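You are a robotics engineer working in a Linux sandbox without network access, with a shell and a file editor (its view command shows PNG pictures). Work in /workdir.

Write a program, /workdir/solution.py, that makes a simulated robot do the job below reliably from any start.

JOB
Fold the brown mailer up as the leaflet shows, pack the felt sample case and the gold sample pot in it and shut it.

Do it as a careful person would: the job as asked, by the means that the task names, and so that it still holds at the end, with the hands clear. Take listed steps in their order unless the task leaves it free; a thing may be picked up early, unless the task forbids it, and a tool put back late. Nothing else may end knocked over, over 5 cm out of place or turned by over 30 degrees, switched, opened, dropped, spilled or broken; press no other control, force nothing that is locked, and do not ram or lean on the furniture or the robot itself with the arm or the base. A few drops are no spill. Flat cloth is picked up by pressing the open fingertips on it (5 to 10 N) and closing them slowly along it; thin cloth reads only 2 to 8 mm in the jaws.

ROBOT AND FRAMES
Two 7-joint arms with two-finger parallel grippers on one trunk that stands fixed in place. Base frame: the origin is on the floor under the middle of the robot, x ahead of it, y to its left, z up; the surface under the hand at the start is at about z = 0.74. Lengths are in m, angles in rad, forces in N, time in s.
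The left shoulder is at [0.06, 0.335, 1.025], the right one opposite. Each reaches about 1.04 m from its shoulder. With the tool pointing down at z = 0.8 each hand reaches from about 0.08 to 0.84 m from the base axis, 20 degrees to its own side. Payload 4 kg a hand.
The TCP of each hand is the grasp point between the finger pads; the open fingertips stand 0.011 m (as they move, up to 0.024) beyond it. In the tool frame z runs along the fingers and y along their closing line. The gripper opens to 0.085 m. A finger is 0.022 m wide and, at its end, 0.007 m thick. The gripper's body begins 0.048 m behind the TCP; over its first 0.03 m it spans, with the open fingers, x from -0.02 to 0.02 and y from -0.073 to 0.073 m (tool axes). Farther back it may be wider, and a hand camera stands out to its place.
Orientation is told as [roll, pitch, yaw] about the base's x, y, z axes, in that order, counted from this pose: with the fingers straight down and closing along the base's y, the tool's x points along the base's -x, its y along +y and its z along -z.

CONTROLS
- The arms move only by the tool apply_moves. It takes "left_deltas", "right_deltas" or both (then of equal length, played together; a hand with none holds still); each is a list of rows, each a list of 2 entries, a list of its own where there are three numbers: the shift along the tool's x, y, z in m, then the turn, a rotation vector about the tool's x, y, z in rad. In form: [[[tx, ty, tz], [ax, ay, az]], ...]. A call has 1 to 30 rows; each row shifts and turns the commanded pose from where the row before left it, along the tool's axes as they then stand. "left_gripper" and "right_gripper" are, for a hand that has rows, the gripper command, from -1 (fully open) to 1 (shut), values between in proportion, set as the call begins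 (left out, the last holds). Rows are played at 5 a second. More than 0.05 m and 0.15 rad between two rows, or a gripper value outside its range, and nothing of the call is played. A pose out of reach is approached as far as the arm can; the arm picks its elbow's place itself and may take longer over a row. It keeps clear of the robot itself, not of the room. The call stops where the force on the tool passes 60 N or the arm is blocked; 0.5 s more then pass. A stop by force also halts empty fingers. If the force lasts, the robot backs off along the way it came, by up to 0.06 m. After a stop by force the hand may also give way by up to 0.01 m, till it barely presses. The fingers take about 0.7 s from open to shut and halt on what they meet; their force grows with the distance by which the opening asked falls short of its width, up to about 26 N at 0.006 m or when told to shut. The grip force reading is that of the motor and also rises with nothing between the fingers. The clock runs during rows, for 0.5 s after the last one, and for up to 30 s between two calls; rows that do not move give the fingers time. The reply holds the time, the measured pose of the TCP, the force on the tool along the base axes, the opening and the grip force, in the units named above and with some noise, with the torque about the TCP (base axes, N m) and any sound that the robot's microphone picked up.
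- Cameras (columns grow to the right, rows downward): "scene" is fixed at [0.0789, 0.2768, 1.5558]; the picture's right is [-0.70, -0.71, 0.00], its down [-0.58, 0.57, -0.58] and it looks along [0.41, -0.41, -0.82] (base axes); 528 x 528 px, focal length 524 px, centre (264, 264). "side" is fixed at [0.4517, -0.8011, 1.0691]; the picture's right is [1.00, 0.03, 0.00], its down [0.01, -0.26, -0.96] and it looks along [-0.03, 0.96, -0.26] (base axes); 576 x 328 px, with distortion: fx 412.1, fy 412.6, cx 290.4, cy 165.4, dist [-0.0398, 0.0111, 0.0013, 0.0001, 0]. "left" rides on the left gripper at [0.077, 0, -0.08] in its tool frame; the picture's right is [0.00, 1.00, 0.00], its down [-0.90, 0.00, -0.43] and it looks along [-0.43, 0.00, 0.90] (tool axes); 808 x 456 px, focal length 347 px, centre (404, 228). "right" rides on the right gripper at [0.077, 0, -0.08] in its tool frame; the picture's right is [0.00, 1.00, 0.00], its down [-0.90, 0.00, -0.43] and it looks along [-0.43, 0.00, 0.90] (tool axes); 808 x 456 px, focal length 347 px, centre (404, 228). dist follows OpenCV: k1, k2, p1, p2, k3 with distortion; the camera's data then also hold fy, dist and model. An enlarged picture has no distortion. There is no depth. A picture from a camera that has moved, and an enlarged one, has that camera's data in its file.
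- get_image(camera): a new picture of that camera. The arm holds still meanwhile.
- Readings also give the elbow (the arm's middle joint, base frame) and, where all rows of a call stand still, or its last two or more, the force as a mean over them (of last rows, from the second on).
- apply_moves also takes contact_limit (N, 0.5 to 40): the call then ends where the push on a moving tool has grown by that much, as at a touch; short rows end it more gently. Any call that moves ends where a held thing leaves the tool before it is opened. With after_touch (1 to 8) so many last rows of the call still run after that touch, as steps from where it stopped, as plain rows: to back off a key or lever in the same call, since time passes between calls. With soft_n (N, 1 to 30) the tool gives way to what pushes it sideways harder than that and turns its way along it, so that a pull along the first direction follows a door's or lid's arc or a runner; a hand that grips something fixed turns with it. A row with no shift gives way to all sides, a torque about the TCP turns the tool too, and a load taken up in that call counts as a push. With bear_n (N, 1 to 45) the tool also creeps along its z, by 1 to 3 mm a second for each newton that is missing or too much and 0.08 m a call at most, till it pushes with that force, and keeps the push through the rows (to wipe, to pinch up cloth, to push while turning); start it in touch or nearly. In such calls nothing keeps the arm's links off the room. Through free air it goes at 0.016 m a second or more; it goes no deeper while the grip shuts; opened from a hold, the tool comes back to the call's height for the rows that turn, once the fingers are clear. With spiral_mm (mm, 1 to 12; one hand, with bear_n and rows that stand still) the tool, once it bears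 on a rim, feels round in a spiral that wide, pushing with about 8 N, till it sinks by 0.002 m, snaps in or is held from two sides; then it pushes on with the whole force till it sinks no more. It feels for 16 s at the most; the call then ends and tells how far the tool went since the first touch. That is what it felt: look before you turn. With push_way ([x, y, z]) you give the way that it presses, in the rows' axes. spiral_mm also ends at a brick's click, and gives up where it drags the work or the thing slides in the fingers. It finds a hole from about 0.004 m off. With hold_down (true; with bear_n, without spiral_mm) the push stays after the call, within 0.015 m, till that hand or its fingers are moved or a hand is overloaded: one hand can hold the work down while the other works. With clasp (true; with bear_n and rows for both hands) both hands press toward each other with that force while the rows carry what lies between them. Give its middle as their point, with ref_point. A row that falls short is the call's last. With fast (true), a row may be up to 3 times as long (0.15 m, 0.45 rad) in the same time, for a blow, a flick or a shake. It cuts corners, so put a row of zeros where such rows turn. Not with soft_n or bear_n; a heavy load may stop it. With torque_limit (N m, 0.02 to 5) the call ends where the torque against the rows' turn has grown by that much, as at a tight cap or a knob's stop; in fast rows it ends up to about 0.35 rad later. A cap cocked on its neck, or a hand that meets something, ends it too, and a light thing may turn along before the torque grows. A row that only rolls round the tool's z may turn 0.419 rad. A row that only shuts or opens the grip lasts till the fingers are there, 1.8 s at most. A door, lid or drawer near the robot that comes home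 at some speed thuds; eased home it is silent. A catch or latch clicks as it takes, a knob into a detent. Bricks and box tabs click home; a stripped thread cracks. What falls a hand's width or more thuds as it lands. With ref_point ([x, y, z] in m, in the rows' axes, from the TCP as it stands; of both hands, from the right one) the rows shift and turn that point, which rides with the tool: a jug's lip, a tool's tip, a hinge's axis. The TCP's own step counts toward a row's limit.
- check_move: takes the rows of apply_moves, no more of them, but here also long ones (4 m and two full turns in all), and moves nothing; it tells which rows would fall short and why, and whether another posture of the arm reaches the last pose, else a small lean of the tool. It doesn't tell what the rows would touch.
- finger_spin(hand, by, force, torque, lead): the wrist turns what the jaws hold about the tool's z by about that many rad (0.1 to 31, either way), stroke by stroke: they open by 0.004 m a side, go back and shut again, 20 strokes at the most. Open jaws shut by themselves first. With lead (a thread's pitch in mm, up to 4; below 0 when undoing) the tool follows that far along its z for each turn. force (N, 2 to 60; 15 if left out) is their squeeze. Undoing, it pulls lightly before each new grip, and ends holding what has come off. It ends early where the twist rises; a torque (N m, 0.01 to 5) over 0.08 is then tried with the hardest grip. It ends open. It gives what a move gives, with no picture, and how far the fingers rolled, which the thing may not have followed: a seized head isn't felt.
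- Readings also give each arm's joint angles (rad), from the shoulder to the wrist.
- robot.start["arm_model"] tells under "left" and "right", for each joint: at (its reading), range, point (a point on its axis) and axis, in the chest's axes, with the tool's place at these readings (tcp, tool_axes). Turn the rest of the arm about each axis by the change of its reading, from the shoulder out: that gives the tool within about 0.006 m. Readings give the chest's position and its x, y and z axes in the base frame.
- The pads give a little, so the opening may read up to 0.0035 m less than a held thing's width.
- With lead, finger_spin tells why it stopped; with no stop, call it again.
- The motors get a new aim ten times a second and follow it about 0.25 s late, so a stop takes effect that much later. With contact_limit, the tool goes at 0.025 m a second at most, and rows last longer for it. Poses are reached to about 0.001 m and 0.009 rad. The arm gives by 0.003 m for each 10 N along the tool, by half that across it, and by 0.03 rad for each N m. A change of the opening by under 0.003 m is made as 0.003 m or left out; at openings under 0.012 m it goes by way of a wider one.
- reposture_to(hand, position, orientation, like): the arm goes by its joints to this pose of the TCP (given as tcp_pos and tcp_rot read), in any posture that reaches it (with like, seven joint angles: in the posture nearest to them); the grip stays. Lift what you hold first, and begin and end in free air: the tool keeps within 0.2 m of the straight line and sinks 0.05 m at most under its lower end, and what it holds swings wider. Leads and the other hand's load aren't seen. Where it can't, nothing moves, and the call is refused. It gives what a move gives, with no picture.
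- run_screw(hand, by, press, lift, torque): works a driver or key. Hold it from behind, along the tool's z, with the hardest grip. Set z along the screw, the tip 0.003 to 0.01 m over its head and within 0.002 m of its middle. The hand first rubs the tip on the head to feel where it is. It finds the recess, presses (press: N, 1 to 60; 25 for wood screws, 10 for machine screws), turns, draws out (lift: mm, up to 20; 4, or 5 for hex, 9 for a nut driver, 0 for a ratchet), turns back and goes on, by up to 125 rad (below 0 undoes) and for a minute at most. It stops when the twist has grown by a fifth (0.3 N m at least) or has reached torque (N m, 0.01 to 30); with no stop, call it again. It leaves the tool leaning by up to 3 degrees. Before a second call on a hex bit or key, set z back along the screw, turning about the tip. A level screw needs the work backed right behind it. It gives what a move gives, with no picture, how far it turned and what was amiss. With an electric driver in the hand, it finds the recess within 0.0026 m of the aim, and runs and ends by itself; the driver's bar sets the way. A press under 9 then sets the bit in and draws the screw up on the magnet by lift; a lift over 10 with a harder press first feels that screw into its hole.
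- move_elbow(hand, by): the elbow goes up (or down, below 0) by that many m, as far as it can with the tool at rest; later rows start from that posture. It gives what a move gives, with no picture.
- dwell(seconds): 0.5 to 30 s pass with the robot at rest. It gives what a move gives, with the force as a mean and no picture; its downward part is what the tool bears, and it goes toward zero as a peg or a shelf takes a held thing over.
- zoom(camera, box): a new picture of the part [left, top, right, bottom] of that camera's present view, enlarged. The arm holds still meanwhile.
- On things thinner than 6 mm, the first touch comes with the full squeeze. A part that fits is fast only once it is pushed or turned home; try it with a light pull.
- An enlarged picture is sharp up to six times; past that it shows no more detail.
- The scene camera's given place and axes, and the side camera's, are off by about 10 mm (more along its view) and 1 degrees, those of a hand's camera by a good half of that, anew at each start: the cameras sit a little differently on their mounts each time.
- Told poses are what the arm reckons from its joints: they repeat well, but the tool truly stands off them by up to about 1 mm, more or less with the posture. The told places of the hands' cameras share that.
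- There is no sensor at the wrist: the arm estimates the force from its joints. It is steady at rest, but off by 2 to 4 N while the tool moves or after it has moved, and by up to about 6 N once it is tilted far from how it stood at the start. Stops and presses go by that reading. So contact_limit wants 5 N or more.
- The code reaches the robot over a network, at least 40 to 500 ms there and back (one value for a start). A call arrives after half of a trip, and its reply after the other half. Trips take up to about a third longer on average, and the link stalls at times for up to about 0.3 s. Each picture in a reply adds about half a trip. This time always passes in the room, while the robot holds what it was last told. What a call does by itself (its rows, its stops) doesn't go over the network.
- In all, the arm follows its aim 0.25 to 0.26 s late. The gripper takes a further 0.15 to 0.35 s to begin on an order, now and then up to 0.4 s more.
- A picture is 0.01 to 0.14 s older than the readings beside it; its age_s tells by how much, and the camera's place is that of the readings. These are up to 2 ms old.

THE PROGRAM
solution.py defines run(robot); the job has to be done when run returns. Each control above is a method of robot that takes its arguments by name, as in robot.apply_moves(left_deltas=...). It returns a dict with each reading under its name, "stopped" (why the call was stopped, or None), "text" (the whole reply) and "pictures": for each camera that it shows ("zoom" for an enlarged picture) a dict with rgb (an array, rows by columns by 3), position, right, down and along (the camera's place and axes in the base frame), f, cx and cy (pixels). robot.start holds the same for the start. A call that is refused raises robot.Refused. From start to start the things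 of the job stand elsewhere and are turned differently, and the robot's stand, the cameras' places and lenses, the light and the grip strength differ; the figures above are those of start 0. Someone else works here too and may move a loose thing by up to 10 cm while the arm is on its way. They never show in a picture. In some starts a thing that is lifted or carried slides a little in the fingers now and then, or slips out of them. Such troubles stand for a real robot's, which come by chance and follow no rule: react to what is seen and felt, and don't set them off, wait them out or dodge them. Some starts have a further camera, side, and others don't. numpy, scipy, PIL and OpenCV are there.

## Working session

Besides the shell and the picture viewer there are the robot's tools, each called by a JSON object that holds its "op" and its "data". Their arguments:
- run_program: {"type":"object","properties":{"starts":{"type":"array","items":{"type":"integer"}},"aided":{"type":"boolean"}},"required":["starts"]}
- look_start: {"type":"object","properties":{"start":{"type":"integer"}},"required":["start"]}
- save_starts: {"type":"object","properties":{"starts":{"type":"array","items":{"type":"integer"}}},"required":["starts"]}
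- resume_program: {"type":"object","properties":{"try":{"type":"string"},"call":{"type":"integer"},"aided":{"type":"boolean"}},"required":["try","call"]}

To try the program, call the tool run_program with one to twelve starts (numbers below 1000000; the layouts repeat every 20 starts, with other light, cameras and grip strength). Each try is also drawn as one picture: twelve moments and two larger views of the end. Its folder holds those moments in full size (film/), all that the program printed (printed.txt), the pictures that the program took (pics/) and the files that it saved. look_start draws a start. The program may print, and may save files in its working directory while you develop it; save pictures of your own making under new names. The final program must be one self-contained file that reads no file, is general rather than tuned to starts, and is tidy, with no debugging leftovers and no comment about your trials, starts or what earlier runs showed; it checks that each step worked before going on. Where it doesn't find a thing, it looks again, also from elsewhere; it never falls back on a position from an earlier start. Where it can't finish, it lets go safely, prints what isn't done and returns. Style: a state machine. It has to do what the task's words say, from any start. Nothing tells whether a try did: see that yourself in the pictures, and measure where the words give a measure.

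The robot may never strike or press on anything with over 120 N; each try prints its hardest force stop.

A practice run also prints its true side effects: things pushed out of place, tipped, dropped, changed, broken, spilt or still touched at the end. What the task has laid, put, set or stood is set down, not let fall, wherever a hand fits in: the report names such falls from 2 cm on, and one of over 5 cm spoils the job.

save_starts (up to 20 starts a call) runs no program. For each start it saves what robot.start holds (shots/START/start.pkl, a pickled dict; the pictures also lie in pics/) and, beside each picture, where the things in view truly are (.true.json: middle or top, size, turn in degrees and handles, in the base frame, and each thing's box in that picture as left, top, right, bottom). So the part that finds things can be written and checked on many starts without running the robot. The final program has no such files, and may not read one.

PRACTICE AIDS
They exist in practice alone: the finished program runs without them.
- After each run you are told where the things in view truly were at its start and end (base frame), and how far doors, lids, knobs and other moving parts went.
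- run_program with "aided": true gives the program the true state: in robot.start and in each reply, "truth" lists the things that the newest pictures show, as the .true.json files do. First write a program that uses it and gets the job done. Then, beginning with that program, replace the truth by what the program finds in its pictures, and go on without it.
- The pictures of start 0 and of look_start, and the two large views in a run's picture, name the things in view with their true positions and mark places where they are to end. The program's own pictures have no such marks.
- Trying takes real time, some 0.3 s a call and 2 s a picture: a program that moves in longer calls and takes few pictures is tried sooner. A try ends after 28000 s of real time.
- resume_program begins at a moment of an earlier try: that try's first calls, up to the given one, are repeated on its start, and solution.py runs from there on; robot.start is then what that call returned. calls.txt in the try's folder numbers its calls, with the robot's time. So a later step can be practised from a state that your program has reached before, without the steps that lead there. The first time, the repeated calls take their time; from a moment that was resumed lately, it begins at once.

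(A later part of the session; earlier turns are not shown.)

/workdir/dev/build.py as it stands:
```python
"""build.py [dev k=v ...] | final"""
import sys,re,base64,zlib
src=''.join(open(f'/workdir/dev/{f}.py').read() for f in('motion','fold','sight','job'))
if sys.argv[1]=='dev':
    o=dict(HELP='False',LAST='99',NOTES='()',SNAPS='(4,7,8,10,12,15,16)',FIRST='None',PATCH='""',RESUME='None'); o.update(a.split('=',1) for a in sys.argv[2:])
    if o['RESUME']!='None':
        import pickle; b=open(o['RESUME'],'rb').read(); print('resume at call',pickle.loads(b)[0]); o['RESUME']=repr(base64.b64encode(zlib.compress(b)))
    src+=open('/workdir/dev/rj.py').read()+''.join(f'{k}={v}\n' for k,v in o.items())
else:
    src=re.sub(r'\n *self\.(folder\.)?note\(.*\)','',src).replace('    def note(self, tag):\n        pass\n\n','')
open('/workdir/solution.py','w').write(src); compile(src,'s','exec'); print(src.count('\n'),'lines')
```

```bash
cd /workdir; cat dev/job.py
```

```text
# ---------------------------------------------------------------- the job

class Item:
    """A thing to pack: how to find it, its width in the fingers, and its place and the hand's spin in the tray."""

    def __init__(self, name, find, width, radius, spot, spin):
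        self.name, self.find, self.width, self.radius, self.spot, self.spin = name, find, width, radius, spot, spin
        self.round = radius == width / 2
        self.pose, self.hand = None, None


GRIP_Z = 5                       # of the fingertips over a thing's underside
WAYPOINT = 228, -45              # beside the tray, where a hand can roll freely
LOOKOUTS = (((150, -20, 265), FRONT, (10, -5)), ((165, 20, 265), BACK, (15, -12)), ((180, 30, 265), OUTWARD, (0, 0)),
            ((260, 150, 265), BACK, (0, 0)), ((280, -40, 265), BACK, (-5, -15)))
HAND_BALLS = [(82, 0, 112, 20), (60, 30, 165, 25), (60, -30, 165, 25), (-44, 0, 115, 18), (0, 0, 140, 40),
              (0, 62, 60, 16), (0, -62, 60, 16), (0, 58, 95, 16), (0, -58, 95, 16)]
SPRUNG_SIDE = {"outer": 49, "top": 40, "inner": 66}       # rolled in, but let go before its tabs have clicked
FINISHED_SIDE = {"outer": 90, "top": 88, "inner": 92, "front ear": 90, "back ear": 90}


class Job:
    """The state machine. Each state looks first, does what is left of its step and checks the result."""

    def __init__(self, robot):
        self.robot, self.arms = robot, Arms(robot)
        self.folder, (self.left, self.right) = Folder(self.arms), self.arms.hands
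        self.cameras = {hand: Camera() for hand in self.arms.hands}
        self.case = Item("felt sample case", find_case, 42, 36, (27, 0), -110)
        self.pot = Item("gold sample pot", find_pot, 44, 22, (37, 0), -142)
        self.angles, self.latched, self.carrying = dict.fromkeys(PANELS, 0), set(), None
        self.folded = set()                              # the creases whose sweep went all the way
        self.in_work = self.upset = ()                  # the creases being folded, and those to gauge anew after trouble
        self.chart = self.first = self.second = None
        left, right = self.arms.hands
        self.states = {  # state: (what it does, the state to go on from after trouble)
            "find the things": (self.survey, None),
            "make room": (self.make_room, None),
            "square the blank": (self.square, None),
            "loosen the front wall": (self.loosen_front, "square the blank"),
            "raise the back wall": (self.raise_back, None),
            "move the blank to the work place": (lambda: self.shift(self.second), None),
            "raise the front wall": (self.raise_front, None),
            "fold the right ears in": (lambda: self.fold_ears(right), "raise the front wall"),
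            "roll the right wall in": (lambda: self.fold_side(right), "raise the front wall"),
            "fold the left ears in": (lambda: self.fold_ears(left), None),
            "roll the left wall in": (lambda: self.fold_side(left), "fold the left ears in"),
            "pack the felt sample case": (lambda: self.pack(self.case), None),
            "pack the gold sample pot": (lambda: self.pack(self.pot), "pack the felt sample case"),
            "stand the lid up": (self.stand_lid_up, None),
            "fold the wings in": (self.fold_wings, None),
            "bend the tuck flap": (self.bend_tuck, None),
            "shut the lid": (self.shut, "stand the lid up")}

    def run(self):
        names, troubles = list(self.states), {}
        state = names[0]
        while state is not None:
            action, fallback = self.states[state]
            try:
                action()
                state = (names + [None])[names.index(state) + 1]
            except (Trouble, self.robot.Refused) as trouble:
                print(f"Trouble at '{state}': {trouble}")
                troubles[state] = troubles.get(state, 0) + 1
                self.retreat()
                self.upset = self.in_work
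                if troubles[state] > 3:
                    print("Not done:", ", ".join(names[names.index(state):]) + ".")
                    return
                state = fallback or state
        print("Done: the mailer is folded, packed and shut.")

    def both(self, value):
        return dict.fromkeys(self.arms.hands, value)

    # -- looking

    def look(self, *hands):
        return [View(self.robot.get_image(camera=hand.name)["pictures"][hand.name], self.cameras[hand], hand.pads())
                for hand in hands or self.arms.hands]

    def look_from(self, frame, lookout):
        self.arms.travel({hand: hand.place(frame, *lookout, width=OPEN) for hand in self.arms.hands}, self.both(OPEN))
        return self.look()

    def track(self, views, unsure):
        """Fits the mailer to these pictures; tells whether the fit is sound."""
        last, fits, unsure = self.folder.frame.pose, [], list(dict.fromkeys([*self.upset, *unsure]))
        for pose in last, search(views, self.angles, last, (120, 120, 36)):
            angles = gauge(views, pose, self.angles, unsure)
            loose = {name: 1.5 if name.split()[0] in self.latched and "wing" not in name else 5 for name in angles if angles[name]}
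            fits.append(Fit(views, pose, angles, loose))
            if fits[0].sound and fits[0].bare < 0.01:
                break
        fit = max(fits, key=lambda fit: cover(views, fit.pose, fit.angles))
        if fit.sound:
            self.folder.frame, self.angles, self.upset = table_frame(fit.pose), fit.angles, ()
        return fit.sound

    def locate(self, *unsure):
        """Finds the mailer and the angles of these creases, from elsewhere if need be."""
        if self.track(self.look(), unsure):
            return
        if self.folder.holder or self.folder.clamper or self.carrying:
            raise Trouble("the mailer is not as expected")
        self.rise()
        frame, views = square_frame(*self.folder.frame.pose[:2]), []
        for lookout in LOOKOUTS[1:]:
            views += self.look_from(frame, lookout)
            if self.track(views, unsure) or self.track(views, [name for name in PANELS if self.angles[name] or name in unsure]):
                return
        raise Trouble("the mailer is not in sight")

    def spot(self, item, views):
        """Takes a thing's pose from the nearest picture that shows it; tells whether one did."""
        finds = [(np.linalg.norm(view.position - [*pose[:2], TABLE]), view, pose) for view in views if (pose := item.find(view)) is not None]
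        if finds:
            _, view, item.pose = min(finds, key=lambda find: find[0])
            if self.in_tray(item) and (pose := item.find(view, CARD)) is not None:
                item.pose = pose
        return bool(finds)

    def seek(self, item):
        self.rise()
        frame = square_frame(*self.folder.frame.pose[:2])
        if not any(self.spot(item, self.look_from(frame, LOOKOUTS[k])) for k in (4, 3, 1, 2, 0)):
            raise Trouble(f"the {item.name} is not in sight")

    def in_tray(self, item):
        return bool(self.latched) and (abs(self.folder.frame.local([*item.pose[:2], TABLE])[:2]) < (HALF_X, HALF_Y)).all()

    # -- getting ready and getting out

    def ready(self, stations, *unsure):
        """Parks the hands, finds the mailer and, if it has strayed, brings it back to the work place."""
        self.in_work = unsure or self.in_work
        self.folder.park(stations)
        self.locate(*unsure)
        movable = self.angles["back"] > 70 and self.angles["lid"] < 15 and not self.folder.holder
        if movable and self.strayed(self.second, 35, 10):
            self.shift(self.second)
        self.folder.park(stations)

    def strayed(self, goal, distance, angle):
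        miss = self.folder.frame.pose - goal.pose
        return np.hypot(*miss[:2]) > distance or abs(miss[2]) > angle

    def expect(self, what, least):
        """Checks that these creases stand at these angles at least."""
        self.locate(*least)
        if any(self.angles[name] < angle for name, angle in least.items()):
            raise Trouble(f"{what} did not stay")

    def rise(self):
        """Takes both hands straight up, over the lid's height, and out to their sides."""
        frame = square_frame(*self.folder.frame.pose[:2])
        self.arms.travel({hand: hand.shifted(z=max(0, 255 - hand.tip_in(frame)[2])) for hand in self.arms.hands})
        for hand in self.arms.hands:
            self.folder.unflip(hand)
            spin = np.clip(hand.spin_in(frame), OUTWARD, FRONT)
            self.arms.travel({hand: hand.place(frame, (150 if spin > -135 else 200, -50, 255), spin)})

    def retreat(self):
        """Sets down what is carried, lets go of the mailer and takes the hands clear."""
        self.folder.holder = self.folder.clamper = None
        for step in self.set_down, *(lambda hand=hand: self.let_go(hand) for hand in self.arms.hands), self.rise:
            try:
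                step()
            except (Trouble, self.robot.Refused) as trouble:
                print("Trouble in letting go:", trouble)

    def let_go(self, hand):
        hand.aim = hand.pose.copy()
        if hand.opening > 1.3 and hand.width < 30:
            self.arms.move({hand: [hand.aim] * 2}, {hand: 30})
        if hand.tip_in(self.folder.frame)[2] < 230:
            self.arms.travel({hand: hand.drawn_back(50)}, step=20)

    def set_down(self):
        """Lowers a carried thing till it touches, and lets go of it."""
        if self.carrying:
            item, self.carrying = self.carrying, None
            hand = item.hand
            self.arms.move({hand: hand.shifted(z=GRIP_Z - 6 - hand.tip_in(self.folder.frame)[2])}, step=3, contact_limit=6)
            self.arms.move({hand: [hand.aim] * 3}, {hand: item.width + 8})
            self.arms.travel({hand: hand.shifted(z=25)}, step=15)

    # -- the blank

    def survey(self):
        frame = square_frame(430, np.clip((self.left.pose[1] + self.right.pose[1]) / 2, -50, 40))
        self.folder.frame, views = frame, self.look()
        self.arms.raise_elbow()
        for count, lookout in enumerate(LOOKOUTS):
            views += self.look_from(frame, lookout)
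            if count == 1:
                self.arms.reposture(self.left)
            if count >= 2:
                for camera in self.cameras.values():
                    camera.learn_card([view for view in views if view.camera is camera])
                for view in views:
                    view.forget()
                fit = Fit(views, search(views[-6:], {}, (450, 20, -90), (160, 240, 180)), {}, {}, list(self.cameras.values()))
                if fit.sound and all([self.spot(item, views) for item in (self.case, self.pot)]):
                    self.folder.frame = table_frame(fit.pose)
                    self.chart = Chart(views, fit.pose, [self.case.pose, self.pot.pose])
                    self.first, self.second = self.chart.places()
                    return
        raise Trouble("the mailer, the case and the pot are not all in sight")

    def make_room(self, margin=10):
        """Sets aside what lies where the blank will go."""
        swept = self.chart.swept(self.folder.frame.pose, self.first, self.second)
        for item, other in (self.pot, self.case), (self.case, self.pot):
            if swept[self.chart.index(item.pose[:2])] < item.radius + margin:
                hand = self.pick(item, self.second)
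                goal = self.chart.parking(swept, item.pose, item.radius, other.pose, hand)
                self.arms.travel({hand: hand.shifted(*(goal - item.pose[:2]))}, step=20)
                self.check_grip(item)
                self.set_down()
                self.arms.travel({hand: hand.shifted(z=90)}, {hand: 76})
                item.pose[:2] = goal
                self.spot(item, self.look(hand))
                self.rise()

    def square(self):
        """Slides the blank to its first place and makes sure that nothing has got in its way meanwhile."""
        self.shift(self.first)
        self.rise()
        views = self.look_from(self.first, LOOKOUTS[3])
        for item in self.case, self.pot:
            self.spot(item, views)
        self.make_room(-5)

    def shift(self, goal):
        """Brings the mailer to this place."""
        for _ in range(7):
            if self.latched:
                self.folder.park(self.both(AT_BACK))
            elif self.right.tip_in(self.folder.frame)[2] > 200 or self.angles["back"] > 20:
                self.folder.park(self.both(BESIDE), square_frame(*self.folder.frame.pose[:2]))
            self.locate()
            if not self.strayed(goal, 15, 4):
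                return
            if self.latched:
                self.folder.carry(self.right, goal)
            elif self.angles["back"] > 20:
                self.folder.slide(goal, [((-180, -15), (180, -15))])
            else:
                self.folder.slide(goal, [((-120, 10), (120, 10)), ((0, -85), (0, 155))])
        raise Trouble("the mailer does not get to its place")

    def hold_flat(self):
        if not self.folder.holder:
            self.ready(self.both(BESIDE))
            if self.strayed(self.first, 25, 8):
                self.shift(self.first)
                self.ready(self.both(BESIDE))
        self.folder.hold(self.left, (5, 80), OUTWARD, (20, 0), OPEN, 42)
        self.locate()

    def loosen_front(self):
        for push in PUSHES[:2]:
            self.hold_flat()
            self.folder.loosen_front(self.right, push)
            self.angles["front"] = 20
            self.ready({self.right: BESIDE}, "front")
            if self.angles["front"] > 14:
                return
        self.first = square_frame(max(self.first.origin[0] - 22, 300), self.first.origin[1])
        raise Trouble("the front wall does not come off the table")

    def raise_back(self):
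        if not self.folder.holder:
            self.ready(self.both(BESIDE), "back", "tuck")
        for push in PUSHES:
            if self.angles["back"] < 35:
                self.hold_flat()
                if self.folder.swing_lid(self.right, self.left, push):
                    self.angles.update(back=56, tuck=12, lid=1)
                self.locate("back", "tuck")
        if self.angles["back"] < 35:
            raise Trouble("the lid does not come off the table")
        self.folder.hold_side(self.left)
        self.folder.back_wall(self.right, self.tuck_edge())
        self.angles.update({"back": 89, "tuck": 5, "left back ear": -37, "right back ear": -37})
        self.expect("the back wall", {"back": 76})

    def raise_front(self):
        self.ready({self.right: BESIDE, self.left: AT_FRONT}, "front")
        if self.angles["front"] < 76:
            self.folder.hold_base(self.left, (50, 21), (14, -17))
            self.locate()
            self.folder.front_wall(self.right)
            self.angles.update({"front": 91, "left front ear": -43, "right front ear": -43})
            self.folder.park({self.right: BESIDE})
            self.expect("the front wall", {"front": 76})

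    def hold_for(self, hand, station, *unsure):
        """Has the other hand hold the base down, while this one waits beside the mailer."""
        holder = self.arms.other(hand)
        if self.folder.holder is not holder:
            self.ready({hand: station, holder: AT_FRONT}, *unsure)
        self.folder.hold_base(holder)
        self.ready({hand: station}, *unsure)

    def fold_ears(self, hand):
        back, front = hand.name + " back ear", hand.name + " front ear"
        if self.angles[hand.name + " outer"] > 22 or hand.name + " top" in self.folded:
            return
        self.hold_for(hand, BESIDE, back, front)
        for ear, sweep in (back, self.folder.back_ear), (front, self.folder.front_ear):
            if ear not in self.folded or self.angles[ear] < 15:
                sweep(hand)
                self.angles[ear] = 70
                self.folded.add(ear)
                self.folder.unflip(hand)
        self.folder.park({hand: AT_BACK})
        self.expect("an ear", {back: 15, front: 15})

    def raise_side(self, hand):
        outer, top, inner = (f"{hand.name} {name}" for name in ("outer", "top", "inner"))
        if self.angles[top] < 25 and self.angles[outer] > 22:
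            self.folder.flatten_side(hand)
            self.angles[outer] = 10
        for push in PUSHES:
            if self.angles[outer] <= 22 and self.folder.raise_side(hand, push):
                self.angles.update({outer: 40, top: 37, inner: 11})
            elif self.angles[outer] <= 22:
                self.hold_for(hand, AT_BACK, inner)
        if self.angles[outer] <= 22:
            raise Trouble("the side wall does not come off the table")

    def fold_side(self, hand):
        def named(angles):
            return {f"{hand.name} {name}": angle for name, angle in angles.items()}
        self.folded -= {hand.name + " back ear", hand.name + " front ear"}
        self.hold_for(hand, AT_BACK, *named(SPRUNG_SIDE))
        if hand.name + " top" not in self.folded:
            self.raise_side(hand)
        self.folder.roll_side(hand)
        if hand.opening < 28:
            self.folded.add(hand.name + " top")
            self.angles.update(named(SPRUNG_SIDE))
        if not self.folder.seat_tabs(hand, self.arms.other(hand), not self.latched):
            raise Trouble("the tabs did not click")
        self.angles.update(named(FINISHED_SIDE), back=88, front=88)
        self.latched.add(hand.name)

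    # -- the things

    def over(self, item, spin, z, width=None):
        """The pose of the item's hand over it. The hand leans a little toward its camera."""
        lean = turn([0, 0, spin - FRONT])[:2, :2] @ [0, -6]
        return item.hand.place(square_frame(*item.pose[:2]), (0, 0, z), spin, lean, width=item.width)

    def grip_spin(self, item, opening, liked):
        """The hand's spin, of those that fit the thing, that keeps clearest of all around it."""
        other = self.pot if item is self.case else self.case
        solids = solids_at(self.folder.frame.pose, self.angles)
        around = np.array([a + t * (b - a) for solid in solids for a in solid[::2] for b in solid[1::2] for t in np.linspace(0, 1, 9)])
        around = np.vstack([around[around[:, 2] > TABLE + 6], [(*(other.pose[:2] + other.radius * np.array([cos(a), sin(a)])), TABLE + 12) for a in range(0, 360, 20)]])
        balls = np.array(HAND_BALLS + [(0, k * (opening / 2 + 5), z, 10) for k in (1, -1) for z in (5, 20, 35)])

        def cost(spin):
            pose = self.over(item, spin, GRIP_Z)
            points = pose[:3] + (balls[:, :3] * [1, 1, -1] + [0, 0, 15]) @ tool_axes(pose).T
            gaps = np.linalg.norm(points[:, None] - around, axis=2).min(1) - balls[:, 3]
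            rooms = self.chart.room_at(points) - balls[:, 3]
            return 0.05 * abs(spin - liked) + np.clip(8 - gaps, 0, None).sum() + 0.1 * np.clip(8 - rooms, 0, 40).sum()
        along = item.hand.side * item.pose[2] + 90
        return min(range(-390, -99, 15) if item.round else [s for s in along + 180 * np.arange(-4, 3) if -400 < s < -95], key=cost)

    def route(self, item, frame, spin, z):
        """From beside the tray to a thing, round the tray's walls and lid."""
        x, y = (frame.local([*item.pose[:2], TABLE]) * [item.hand.side, 1, 1])[:2]
        corners = [] if self.in_tray(item) or not self.latched else [WAYPOINT, (max(x, WAYPOINT[0]), y)]
        end = self.over(item, spin, z)
        return [np.r_[item.hand.place(frame, (*corner, 0), spin)[:2], end[2:]] for corner in corners] + [end]

    def pick(self, item, frame):
        """Looks at a thing from above till it lies where it was seen, grips it and lifts it a little."""
        for _ in range(4):
            inside = self.in_tray(item)
            hand = item.hand = item.hand if inside and item.hand else self.left if item.pose[1] > frame.origin[1] else self.right
            floor, opening = (CARD, item.width + 14) if inside else (0, 76)
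            spin, seen = self.grip_spin(item, opening, item.spin if inside else INWARD), item.pose.copy()
            path = self.route(item, frame, spin, 110)
            if np.linalg.norm((path[-1] - hand.aim)[:3]) < 110:
                path = path[-1:]
            self.arms.travel({hand: [np.r_[path[0][:2], max(hand.aim[2], path[0][2]), hand.aim[3:]]] + path}, {hand: 76})
            if not self.spot(item, self.look(hand)):
                self.seek(item)
                continue
            turned = 0 if item.round else abs((item.pose[2] - seen[2] + 90) % 180 - 90)
            if np.linalg.norm((item.pose - seen)[:2]) < 5 and turned < 4:
                break
        else:
            raise Trouble(f"the {item.name} does not lie still in sight")
        spin += 0 if item.round else hand.side * ((item.pose[2] - seen[2] + 90) % 180 - 90)
        self.arms.travel({hand: self.over(item, spin, 70 if inside else 36)}, {hand: opening})
        if not self.arms.move({hand: self.over(item, spin, floor + GRIP_Z)}, step=5, contact_limit=8):
            raise Trouble(f"the fingers meet something beside the {item.name}")
        self.arms.move({hand: [hand.aim] * 4}, {hand: 0})
        self.carrying = item
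        self.arms.move({hand: hand.shifted(z=9)}, step=5)
        self.check_grip(item)
        self.folder.note("picked")
        return hand

    def check_grip(self, item):
        if abs(item.hand.opening - item.width) > 4:
            self.carrying = item if item.hand.opening > 8 else None
            raise Trouble(f"the {item.name} is not in the fingers")

    def packed(self, item):
        """Tells whether a thing lies at its place in the tray, or near it."""
        if not self.in_tray(item) or item.hand is None:
            return False
        x, y, _ = self.folder.frame.local([*item.pose[:2], TABLE])
        return abs(x * item.hand.side - item.spot[0]) < 10 and abs(y - item.spot[1]) < 10

    def pack(self, item):
        self.ready(self.both(AT_BACK))
        self.spot(item, self.look())
        if self.packed(item):
            return
        hand = self.pick(item, self.folder.frame)
        lean = turn([0, 0, item.spin - FRONT])[:2, :2] @ [0, -6]

        def pose(x, y, z):
            return self.folder.at(hand, (x, y, z), item.spin, lean, width=item.width)
        if not self.in_tray(item):
            spin = hand.spin_in(square_frame(0, 0))
            self.arms.travel({hand: self.route(item, self.folder.frame, spin, 26)[::-1] + [pose(*WAYPOINT, 26)]}, step=25)
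            self.check_grip(item)
            self.locate()
            self.arms.travel({hand: [pose(205, -25, 35), pose(160, -15, 84), pose(*item.spot, 84)]}, step=30)
            self.check_grip(item)
        self.arms.move({hand: pose(*item.spot, CARD + GRIP_Z + 10)}, step=20)
        self.set_down()
        self.arms.travel({hand: pose(*item.spot, 85)}, step=20)
        self.arms.travel({hand: pose(*item.spot, 120)}, {hand: 76})
        item.pose[:2] = hand.pose[:2]
        if not (self.spot(item, self.look(hand)) and self.packed(item)):
            raise Trouble(f"the {item.name} does not lie at its place")

    # -- the lid

    def tuck_edge(self):
        """The y and z of the tuck flap's free edge."""
        return slabs(self.angles)[list(PANELS).index("tuck")][3, 1:]

    def stand_lid_up(self):
        """A lid whose tuck flap has missed the tray stays half open, and has to start afresh."""
        self.ready(self.both(ABOVE), "lid", "tuck")
        if 15 < self.angles["lid"] < 65:
            self.folder.park({self.right: AT_BACK})
            self.folder.stand_lid_up(self.left, self.right, self.tuck_edge())
            self.angles["lid"] = -5
            self.ready(self.both(ABOVE), "lid", "tuck")
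            if self.angles["lid"] > 15:
                raise Trouble("the lid did not stay up")

    def fold_wings(self):
        wings = {hand: hand.name + " wing" for hand in (self.right, self.left)}
        self.ready(self.both(ABOVE), *wings.values())
        for hand, wing in wings.items():
            if wing not in self.folded or self.angles[wing] < 45:
                self.ready(self.both(AT_BACK))
                self.folder.clamp(self.arms.other(hand))
                self.folder.fold_wing(hand)
                self.angles[wing] = 92
                self.folded.add(wing)
        self.folder.park(self.both(ABOVE))
        self.expect("a wing", dict.fromkeys(wings.values(), 45))

    def bend_tuck(self):
        self.ready(self.both(ABOVE), "lid", "tuck")
        if self.angles["tuck"] < 30:
            self.ready({self.left: AT_BACK})
            self.folder.clamp(self.left)
            tuck = slabs(self.angles)[list(PANELS).index("tuck")].mean(0)
            self.folder.fold_tuck(self.right, np.degrees(np.arctan2(tuck[1] - HALF_Y, tuck[2] - WALL)))
            self.angles.update(tuck=45, lid=-8)
            self.folder.park(self.both(ABOVE))
            self.expect("the tuck flap", {"tuck": 30})

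    def shut(self):
        if self.angles["lid"] < 65:
            self.ready({self.left: AT_BACK, self.right: ABOVE})
            way_back = self.folder.back_stop(self.left)
            self.track(self.look(self.right), ())
            self.folder.shut_lid(self.right, self.left)
            self.arms.travel({self.left: way_back})
        self.check_lid(65)
        if not self.folder.press_lid(self.right):
            raise Trouble("the lid does not go home")
        self.check_lid(78)

    def check_lid(self, least):
        """Takes the lid for sprung half open unless the pictures show it down this far."""
        self.angles.update(lid=48, tuck=55)
        self.ready(self.both(ABOVE), "lid", "tuck")
        if self.angles["lid"] < least:
            raise Trouble("the lid did not stay shut")


def run(robot):
    Job(robot).run()
```

```bash
cd /workdir; python dev/build.py dev 'SNAPS=(4,8,10,12,15,16)'; cat dev/rj.py
```

```text
1739 lines


# ---- development helpers
import pickle, time
from PIL import Image
LOG=open('log.txt','w',buffering=1)
def log(*a): print(*a,file=LOG)
LONG={n:n+{'front':' wall','back':' wall','tuck':' flap','outer':' wall','inner':' wall'}.get(n.split()[-1],'') for n in PANELS if 'tab' not in n and n!='base'}
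for _s in('left','right'): LONG[_s+' wing']=_s+' lid wing'; LONG[_s+' top']=_s+' wall top'
def short(n): w=n.split(); return n if len(w)==1 else w[0][0]+{'front':'fe','back':'be','outer':'out','inner':'in'}.get(w[1],w[1])
class Spy:
    def __init__(s,robot): s.r=robot; s.start=robot.start; s.Refused=robot.Refused; s.n=0; s.elb=0; s.q6=[9,9]; s.T={}; s.F=0
    def __getattr__(s,k):
        def call(**a):
            q=getattr(s.r,k)(**a); s.n+=1
            if 'left_elbow' in q:
                s.elb=max(s.elb,q['left_elbow'][1]*1000); s.q6=[min(m,q[h+'_joint angles'][5]) for m,h in zip(s.q6,('left','right'))]; s.T={}
            s.T.update({t['name'].replace('brown mailer ',''):t for t in q.get('truth',[])})
            if k in('move_elbow','reposture_to'): log('  #',s.n,k[:6],a['hand'][0],'E',round(q['left_elbow'][1]*1000),np.round(q[a['hand']+'_joint angles'],1))
            if k not in('get_image','zoom'):
                for l in q['text'].split('\n'):
                    if l.strip() and not l.startswith(('time','left_','right_','chest','left joints','right joints')) and not any(x in l for x in('as much as was asked','stops so far','left the tool','hardest press')) and k!='move_elbow' and not('contact_limit' in a and 'passed its limit' not in l and l.startswith('stopped')): log('  #',s.n,l[:170])
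            return q
        return call
def true_pose(T):
    b=T['brown mailer']; K={'front wall':(0,-56.5),'back wall':(0,56.5),'left outer wall':(-93.2,0),'right outer wall':(93.2,0)}
    for k,sg in(('left',-1),('right',1)):
        if abs(T.get(k+' outer wall',{}).get('now',9))<1: K[k+' wall top']=(sg*152.3,0); K[k+' inner wall']=(sg*159.1,0)
    def f(p):
        F=Frame(p[0],p[1],0,p[2]); e=[F.world([*v,0])[:2]-np.array(T[k]['pivot'][:2])*1000 for k,v in K.items() if k in T]
        return np.concatenate(e+[p[:2]-np.array(b['centre'][:2])*1000,[p[2]-b['yaw']]])
    return least_squares(f,[b['centre'][0]*1000,b['centre'][1]*1000,b['yaw']]).x
def true_angles(T): return {n:T[l]['now'] for n,l in LONG.items() if l in T}
def run(robot):
    global Fit
    S=Spy(robot); J=Job(S); A=J.arms; F=J.folder; imgs=[]; tracks=[]; cams={}; H={None:None,'left':J.left,'right':J.right}; nm=lambda h:h and h.name
    def snap(tag):
        name='side' if 'side' in robot.start.get('pictures',{}) else 'scene'
        if name not in cams: cams[name]=S.get_image(camera=name)['pictures'][name]
        c=cams[name]; d=(F.frame.origin+[30,0,90])/1000-c['position']; z=d@c['along']; u=d@c['right']/z*c['f']+c['cx']; v=d@c['down']/z*c['f']+c['cy']; h=.17/z*c['f']; Hh,W=c['rgb'].shape[:2]
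        im=S.zoom(camera=name,box=[max(0,int(u-h*1.25)),max(0,int(v-h)),min(W-1,int(u+h*1.25)),min(Hh-1,int(v+h))])['pictures']['zoom']['rgb']
        im=cv2.resize(im,(400,320),interpolation=cv2.INTER_AREA); im=np.clip(im*(130/np.median(im)),0,255).astype('uint8'); cv2.putText(im,tag,(4,16),0,0.55,(255,0,0),2); imgs.append(im)
        f=imgs+[im*0]*(-len(imgs)%5); Image.fromarray(np.vstack([np.hstack(f[i:i+5]) for i in range(0,len(f),5)])).save('sheet.jpg',quality=88)
    def line(tag):
        T=S.T; b=T.get('brown mailer')
        log(f'{tag:10s} #{S.n} t{A.reply["time"]:.0f}',*([np.round(np.array(b['centre'][:2])*1000).astype(int),b['yaw'],b['tilt']] if b else []),' '.join(f'{short(k)}{a:.0f}' for k,a in (true_angles(T) or J.angles).items() if abs(a)>2),
            *[f'{h.name[0].upper()}{h.force.round().astype(int).tolist()}w{h.opening:.0f}'.replace(' ','') for h in A.hands],f'E{S.elb:.0f} q6',np.round(S.q6,1)); S.elb=0; S.q6=[9,9]
    def note(tag):
        if tag in NOTES: snap(tag)
        line('  '+tag)
        ta=true_angles(S.T)
        if tag in('shut','touch','press','open','light') and 'brown mailer' in S.T:
            sd='right' if not J.latched else 'left'; hp=A.left if sd=='right' else A.right; k=1 if sd=='right' else -1
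            if sd+' top' in ta and sd+' inner' in ta:
                t,i=ta[sd+' top'],ta[sd+' inner']; tf=table_frame(true_pose(S.T)); ed=tf.local(hp.pose[:3]+tool_axes(hp.pose)@[0,0,tip_length(0)+1]+leaning(hp.pose[4:])@tf.axes@[-7*k,0,0])
                log(f'  = {tag:6s} top{t} in{i} tabx{93.2-6.8*sin(t)-59.9*sin(180-t-i):.1f} z{60.5+6.8*cos(t)-59.9*cos(180-t-i):.1f} f{ta.get("front")} b{ta.get("back")} tilt{S.T["brown mailer"]["tilt"]} edge({k*ed[0]:.1f},{ed[2]:.1f}) F{hp.force.round().astype(int).tolist()} w{A.other(hp).opening:.1f} clicks{A.clicks}')
    F.note=note; track=J.track; plain=Fit; fits=[]
    def Fit(*a): fits.append(plain(*a)); return fits[-1]
    def tr(views,unsure):
        before=(F.frame.pose,dict(J.angles)); fits.clear(); t0=time.process_time(); ok=track(views,unsure); T=S.T; f=fits[-1] if not ok else next(x for x in fits if x.angles is J.angles)
        tp=true_pose(T) if 'brown mailer' in T else None; ta=true_angles(T)
        tracks.append(dict(n=S.n,cams=[(nm(h),v.position,v.axes) for v in views for h in A.hands if J.cameras[h] is v.camera],before=before,unsure=unsure,true=(tp,ta),latched=set(J.latched),open={h.name:h.opening for h in A.hands},cal={h.name:vars(J.cameras[h]) for h in A.hands}))
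        pickle.dump(tracks,open('tracks.pkl','wb'))
        e=f.pose-tp if tp is not None else f.pose; off={k:(round(f.angles.get(k,0)),round(a)) for k,a in ta.items() if abs(f.angles.get(k,0)-a)>(8 if k in unsure else 20)}
        log(f'    see #{S.n}',ok,len(fits),e.round(1),f'n{f.points} e{f.error:.1f} b{f.bare:.3f} d{f.doubt.max():.1f} {time.process_time()-t0:.1f}s',*[f'{short(k)}{v}'.replace(' ','') for k,v in off.items()],*([f'{short(k)}{f.angles[k]:.0f}' for k in unsure] if tp is None else []))
        if HELP and tp is not None and(not ok or abs(e).max()>4 or any(k in unsure and abs(v[0]-v[1])>25 for k,v in off.items())):
            log('    HELPED'); F.frame=table_frame(tp); J.angles={**J.angles,**{k:a for k,a in ta.items() if abs(a)>2 or k in J.angles}}; return True
        return ok
    J.track=tr; spot=J.spot
    def sp(item,views):
        ok=spot(item,views); t=S.T.get(item.name)
        log('    spot',item.name[-4:],ok,*([item.pose.round(1)] if ok else []),*([np.array(t['centre'])*1000,t['yaw'],t.get('tilt')] if t else [])); return ok
    J.spot=sp; names=list(J.states)
    def dump(i):
        pickle.dump((S.n,i,[vars(h) for h in A.hands],[vars(J.cameras[h]) for h in A.hands],J.angles,J.latched,vars(J.chart) if J.chart else None,*[x and x.pose for x in(J.first,J.second,F.frame)],nm(F.holder),F.held,nm(F.clamper),[(t.pose,nm(t.hand)) for t in(J.case,J.pot)]),open(f'state{i}.pkl','wb'))
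    first=0
    if RESUME:
        import base64,zlib
        S.n,first,hs,cs,J.angles,J.latched,ch,a,b,c,ho,F.held,cl,its=pickle.loads(zlib.decompress(base64.b64decode(RESUME))); J.first,J.second,F.frame=map(table_frame,(a,b,c)); J.angles={**dict.fromkeys(PANELS,0),**J.angles}
        J.chart=Chart.__new__(Chart); vars(J.chart).update(ch); F.holder,F.clamper=H[ho],H[cl]
        for h,v,c in zip(A.hands,hs,cs): vars(h).update(v); vars(J.cameras[h]).update(c)
        for t,(p,h) in zip((J.case,J.pot),its): t.pose,t.hand=p,H[h]
    if FIRST is not None: first=FIRST
    if RESUME: J.folded={k for k,a in J.angles.items() if a>50 and ('wing' in k or 'ear' in k)}
    exec(PATCH,globals(),dict(J=J,F=F,A=A,S=S,log=log,line=line,snap=snap))
    seen=set()
    def wrap(i,act):
        def go():
            if i>LAST: raise StopIteration
            if i not in seen: dump(i)
            seen.add(i); act()
            if i in SNAPS: snap(f'{i} {names[i][-16:]}')
            line(f'{i} {names[i][-12:]}')
            if i==0: log('    plan',F.frame.pose.round(),J.first.pose,J.second.pose,[c.mount.round(1) for c in J.cameras.values()])
        return go
    J.states={k:(wrap(i,v[0]),v[1] if v[1] in names[first:] else None) for i,(k,v) in enumerate(J.states.items()) if i>=first}
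    retreat=J.retreat
    def rt():
        import sys; log('TROUBLE',sys.exc_info()[1]); snap('TROUBLE'); line('trouble'); log('    q',np.round(A.reply['left_joint angles'],1),np.round(A.reply['right_joint angles'],1)); retreat()
    J.retreat=rt
    try: J.run()
    except StopIteration: pass
```

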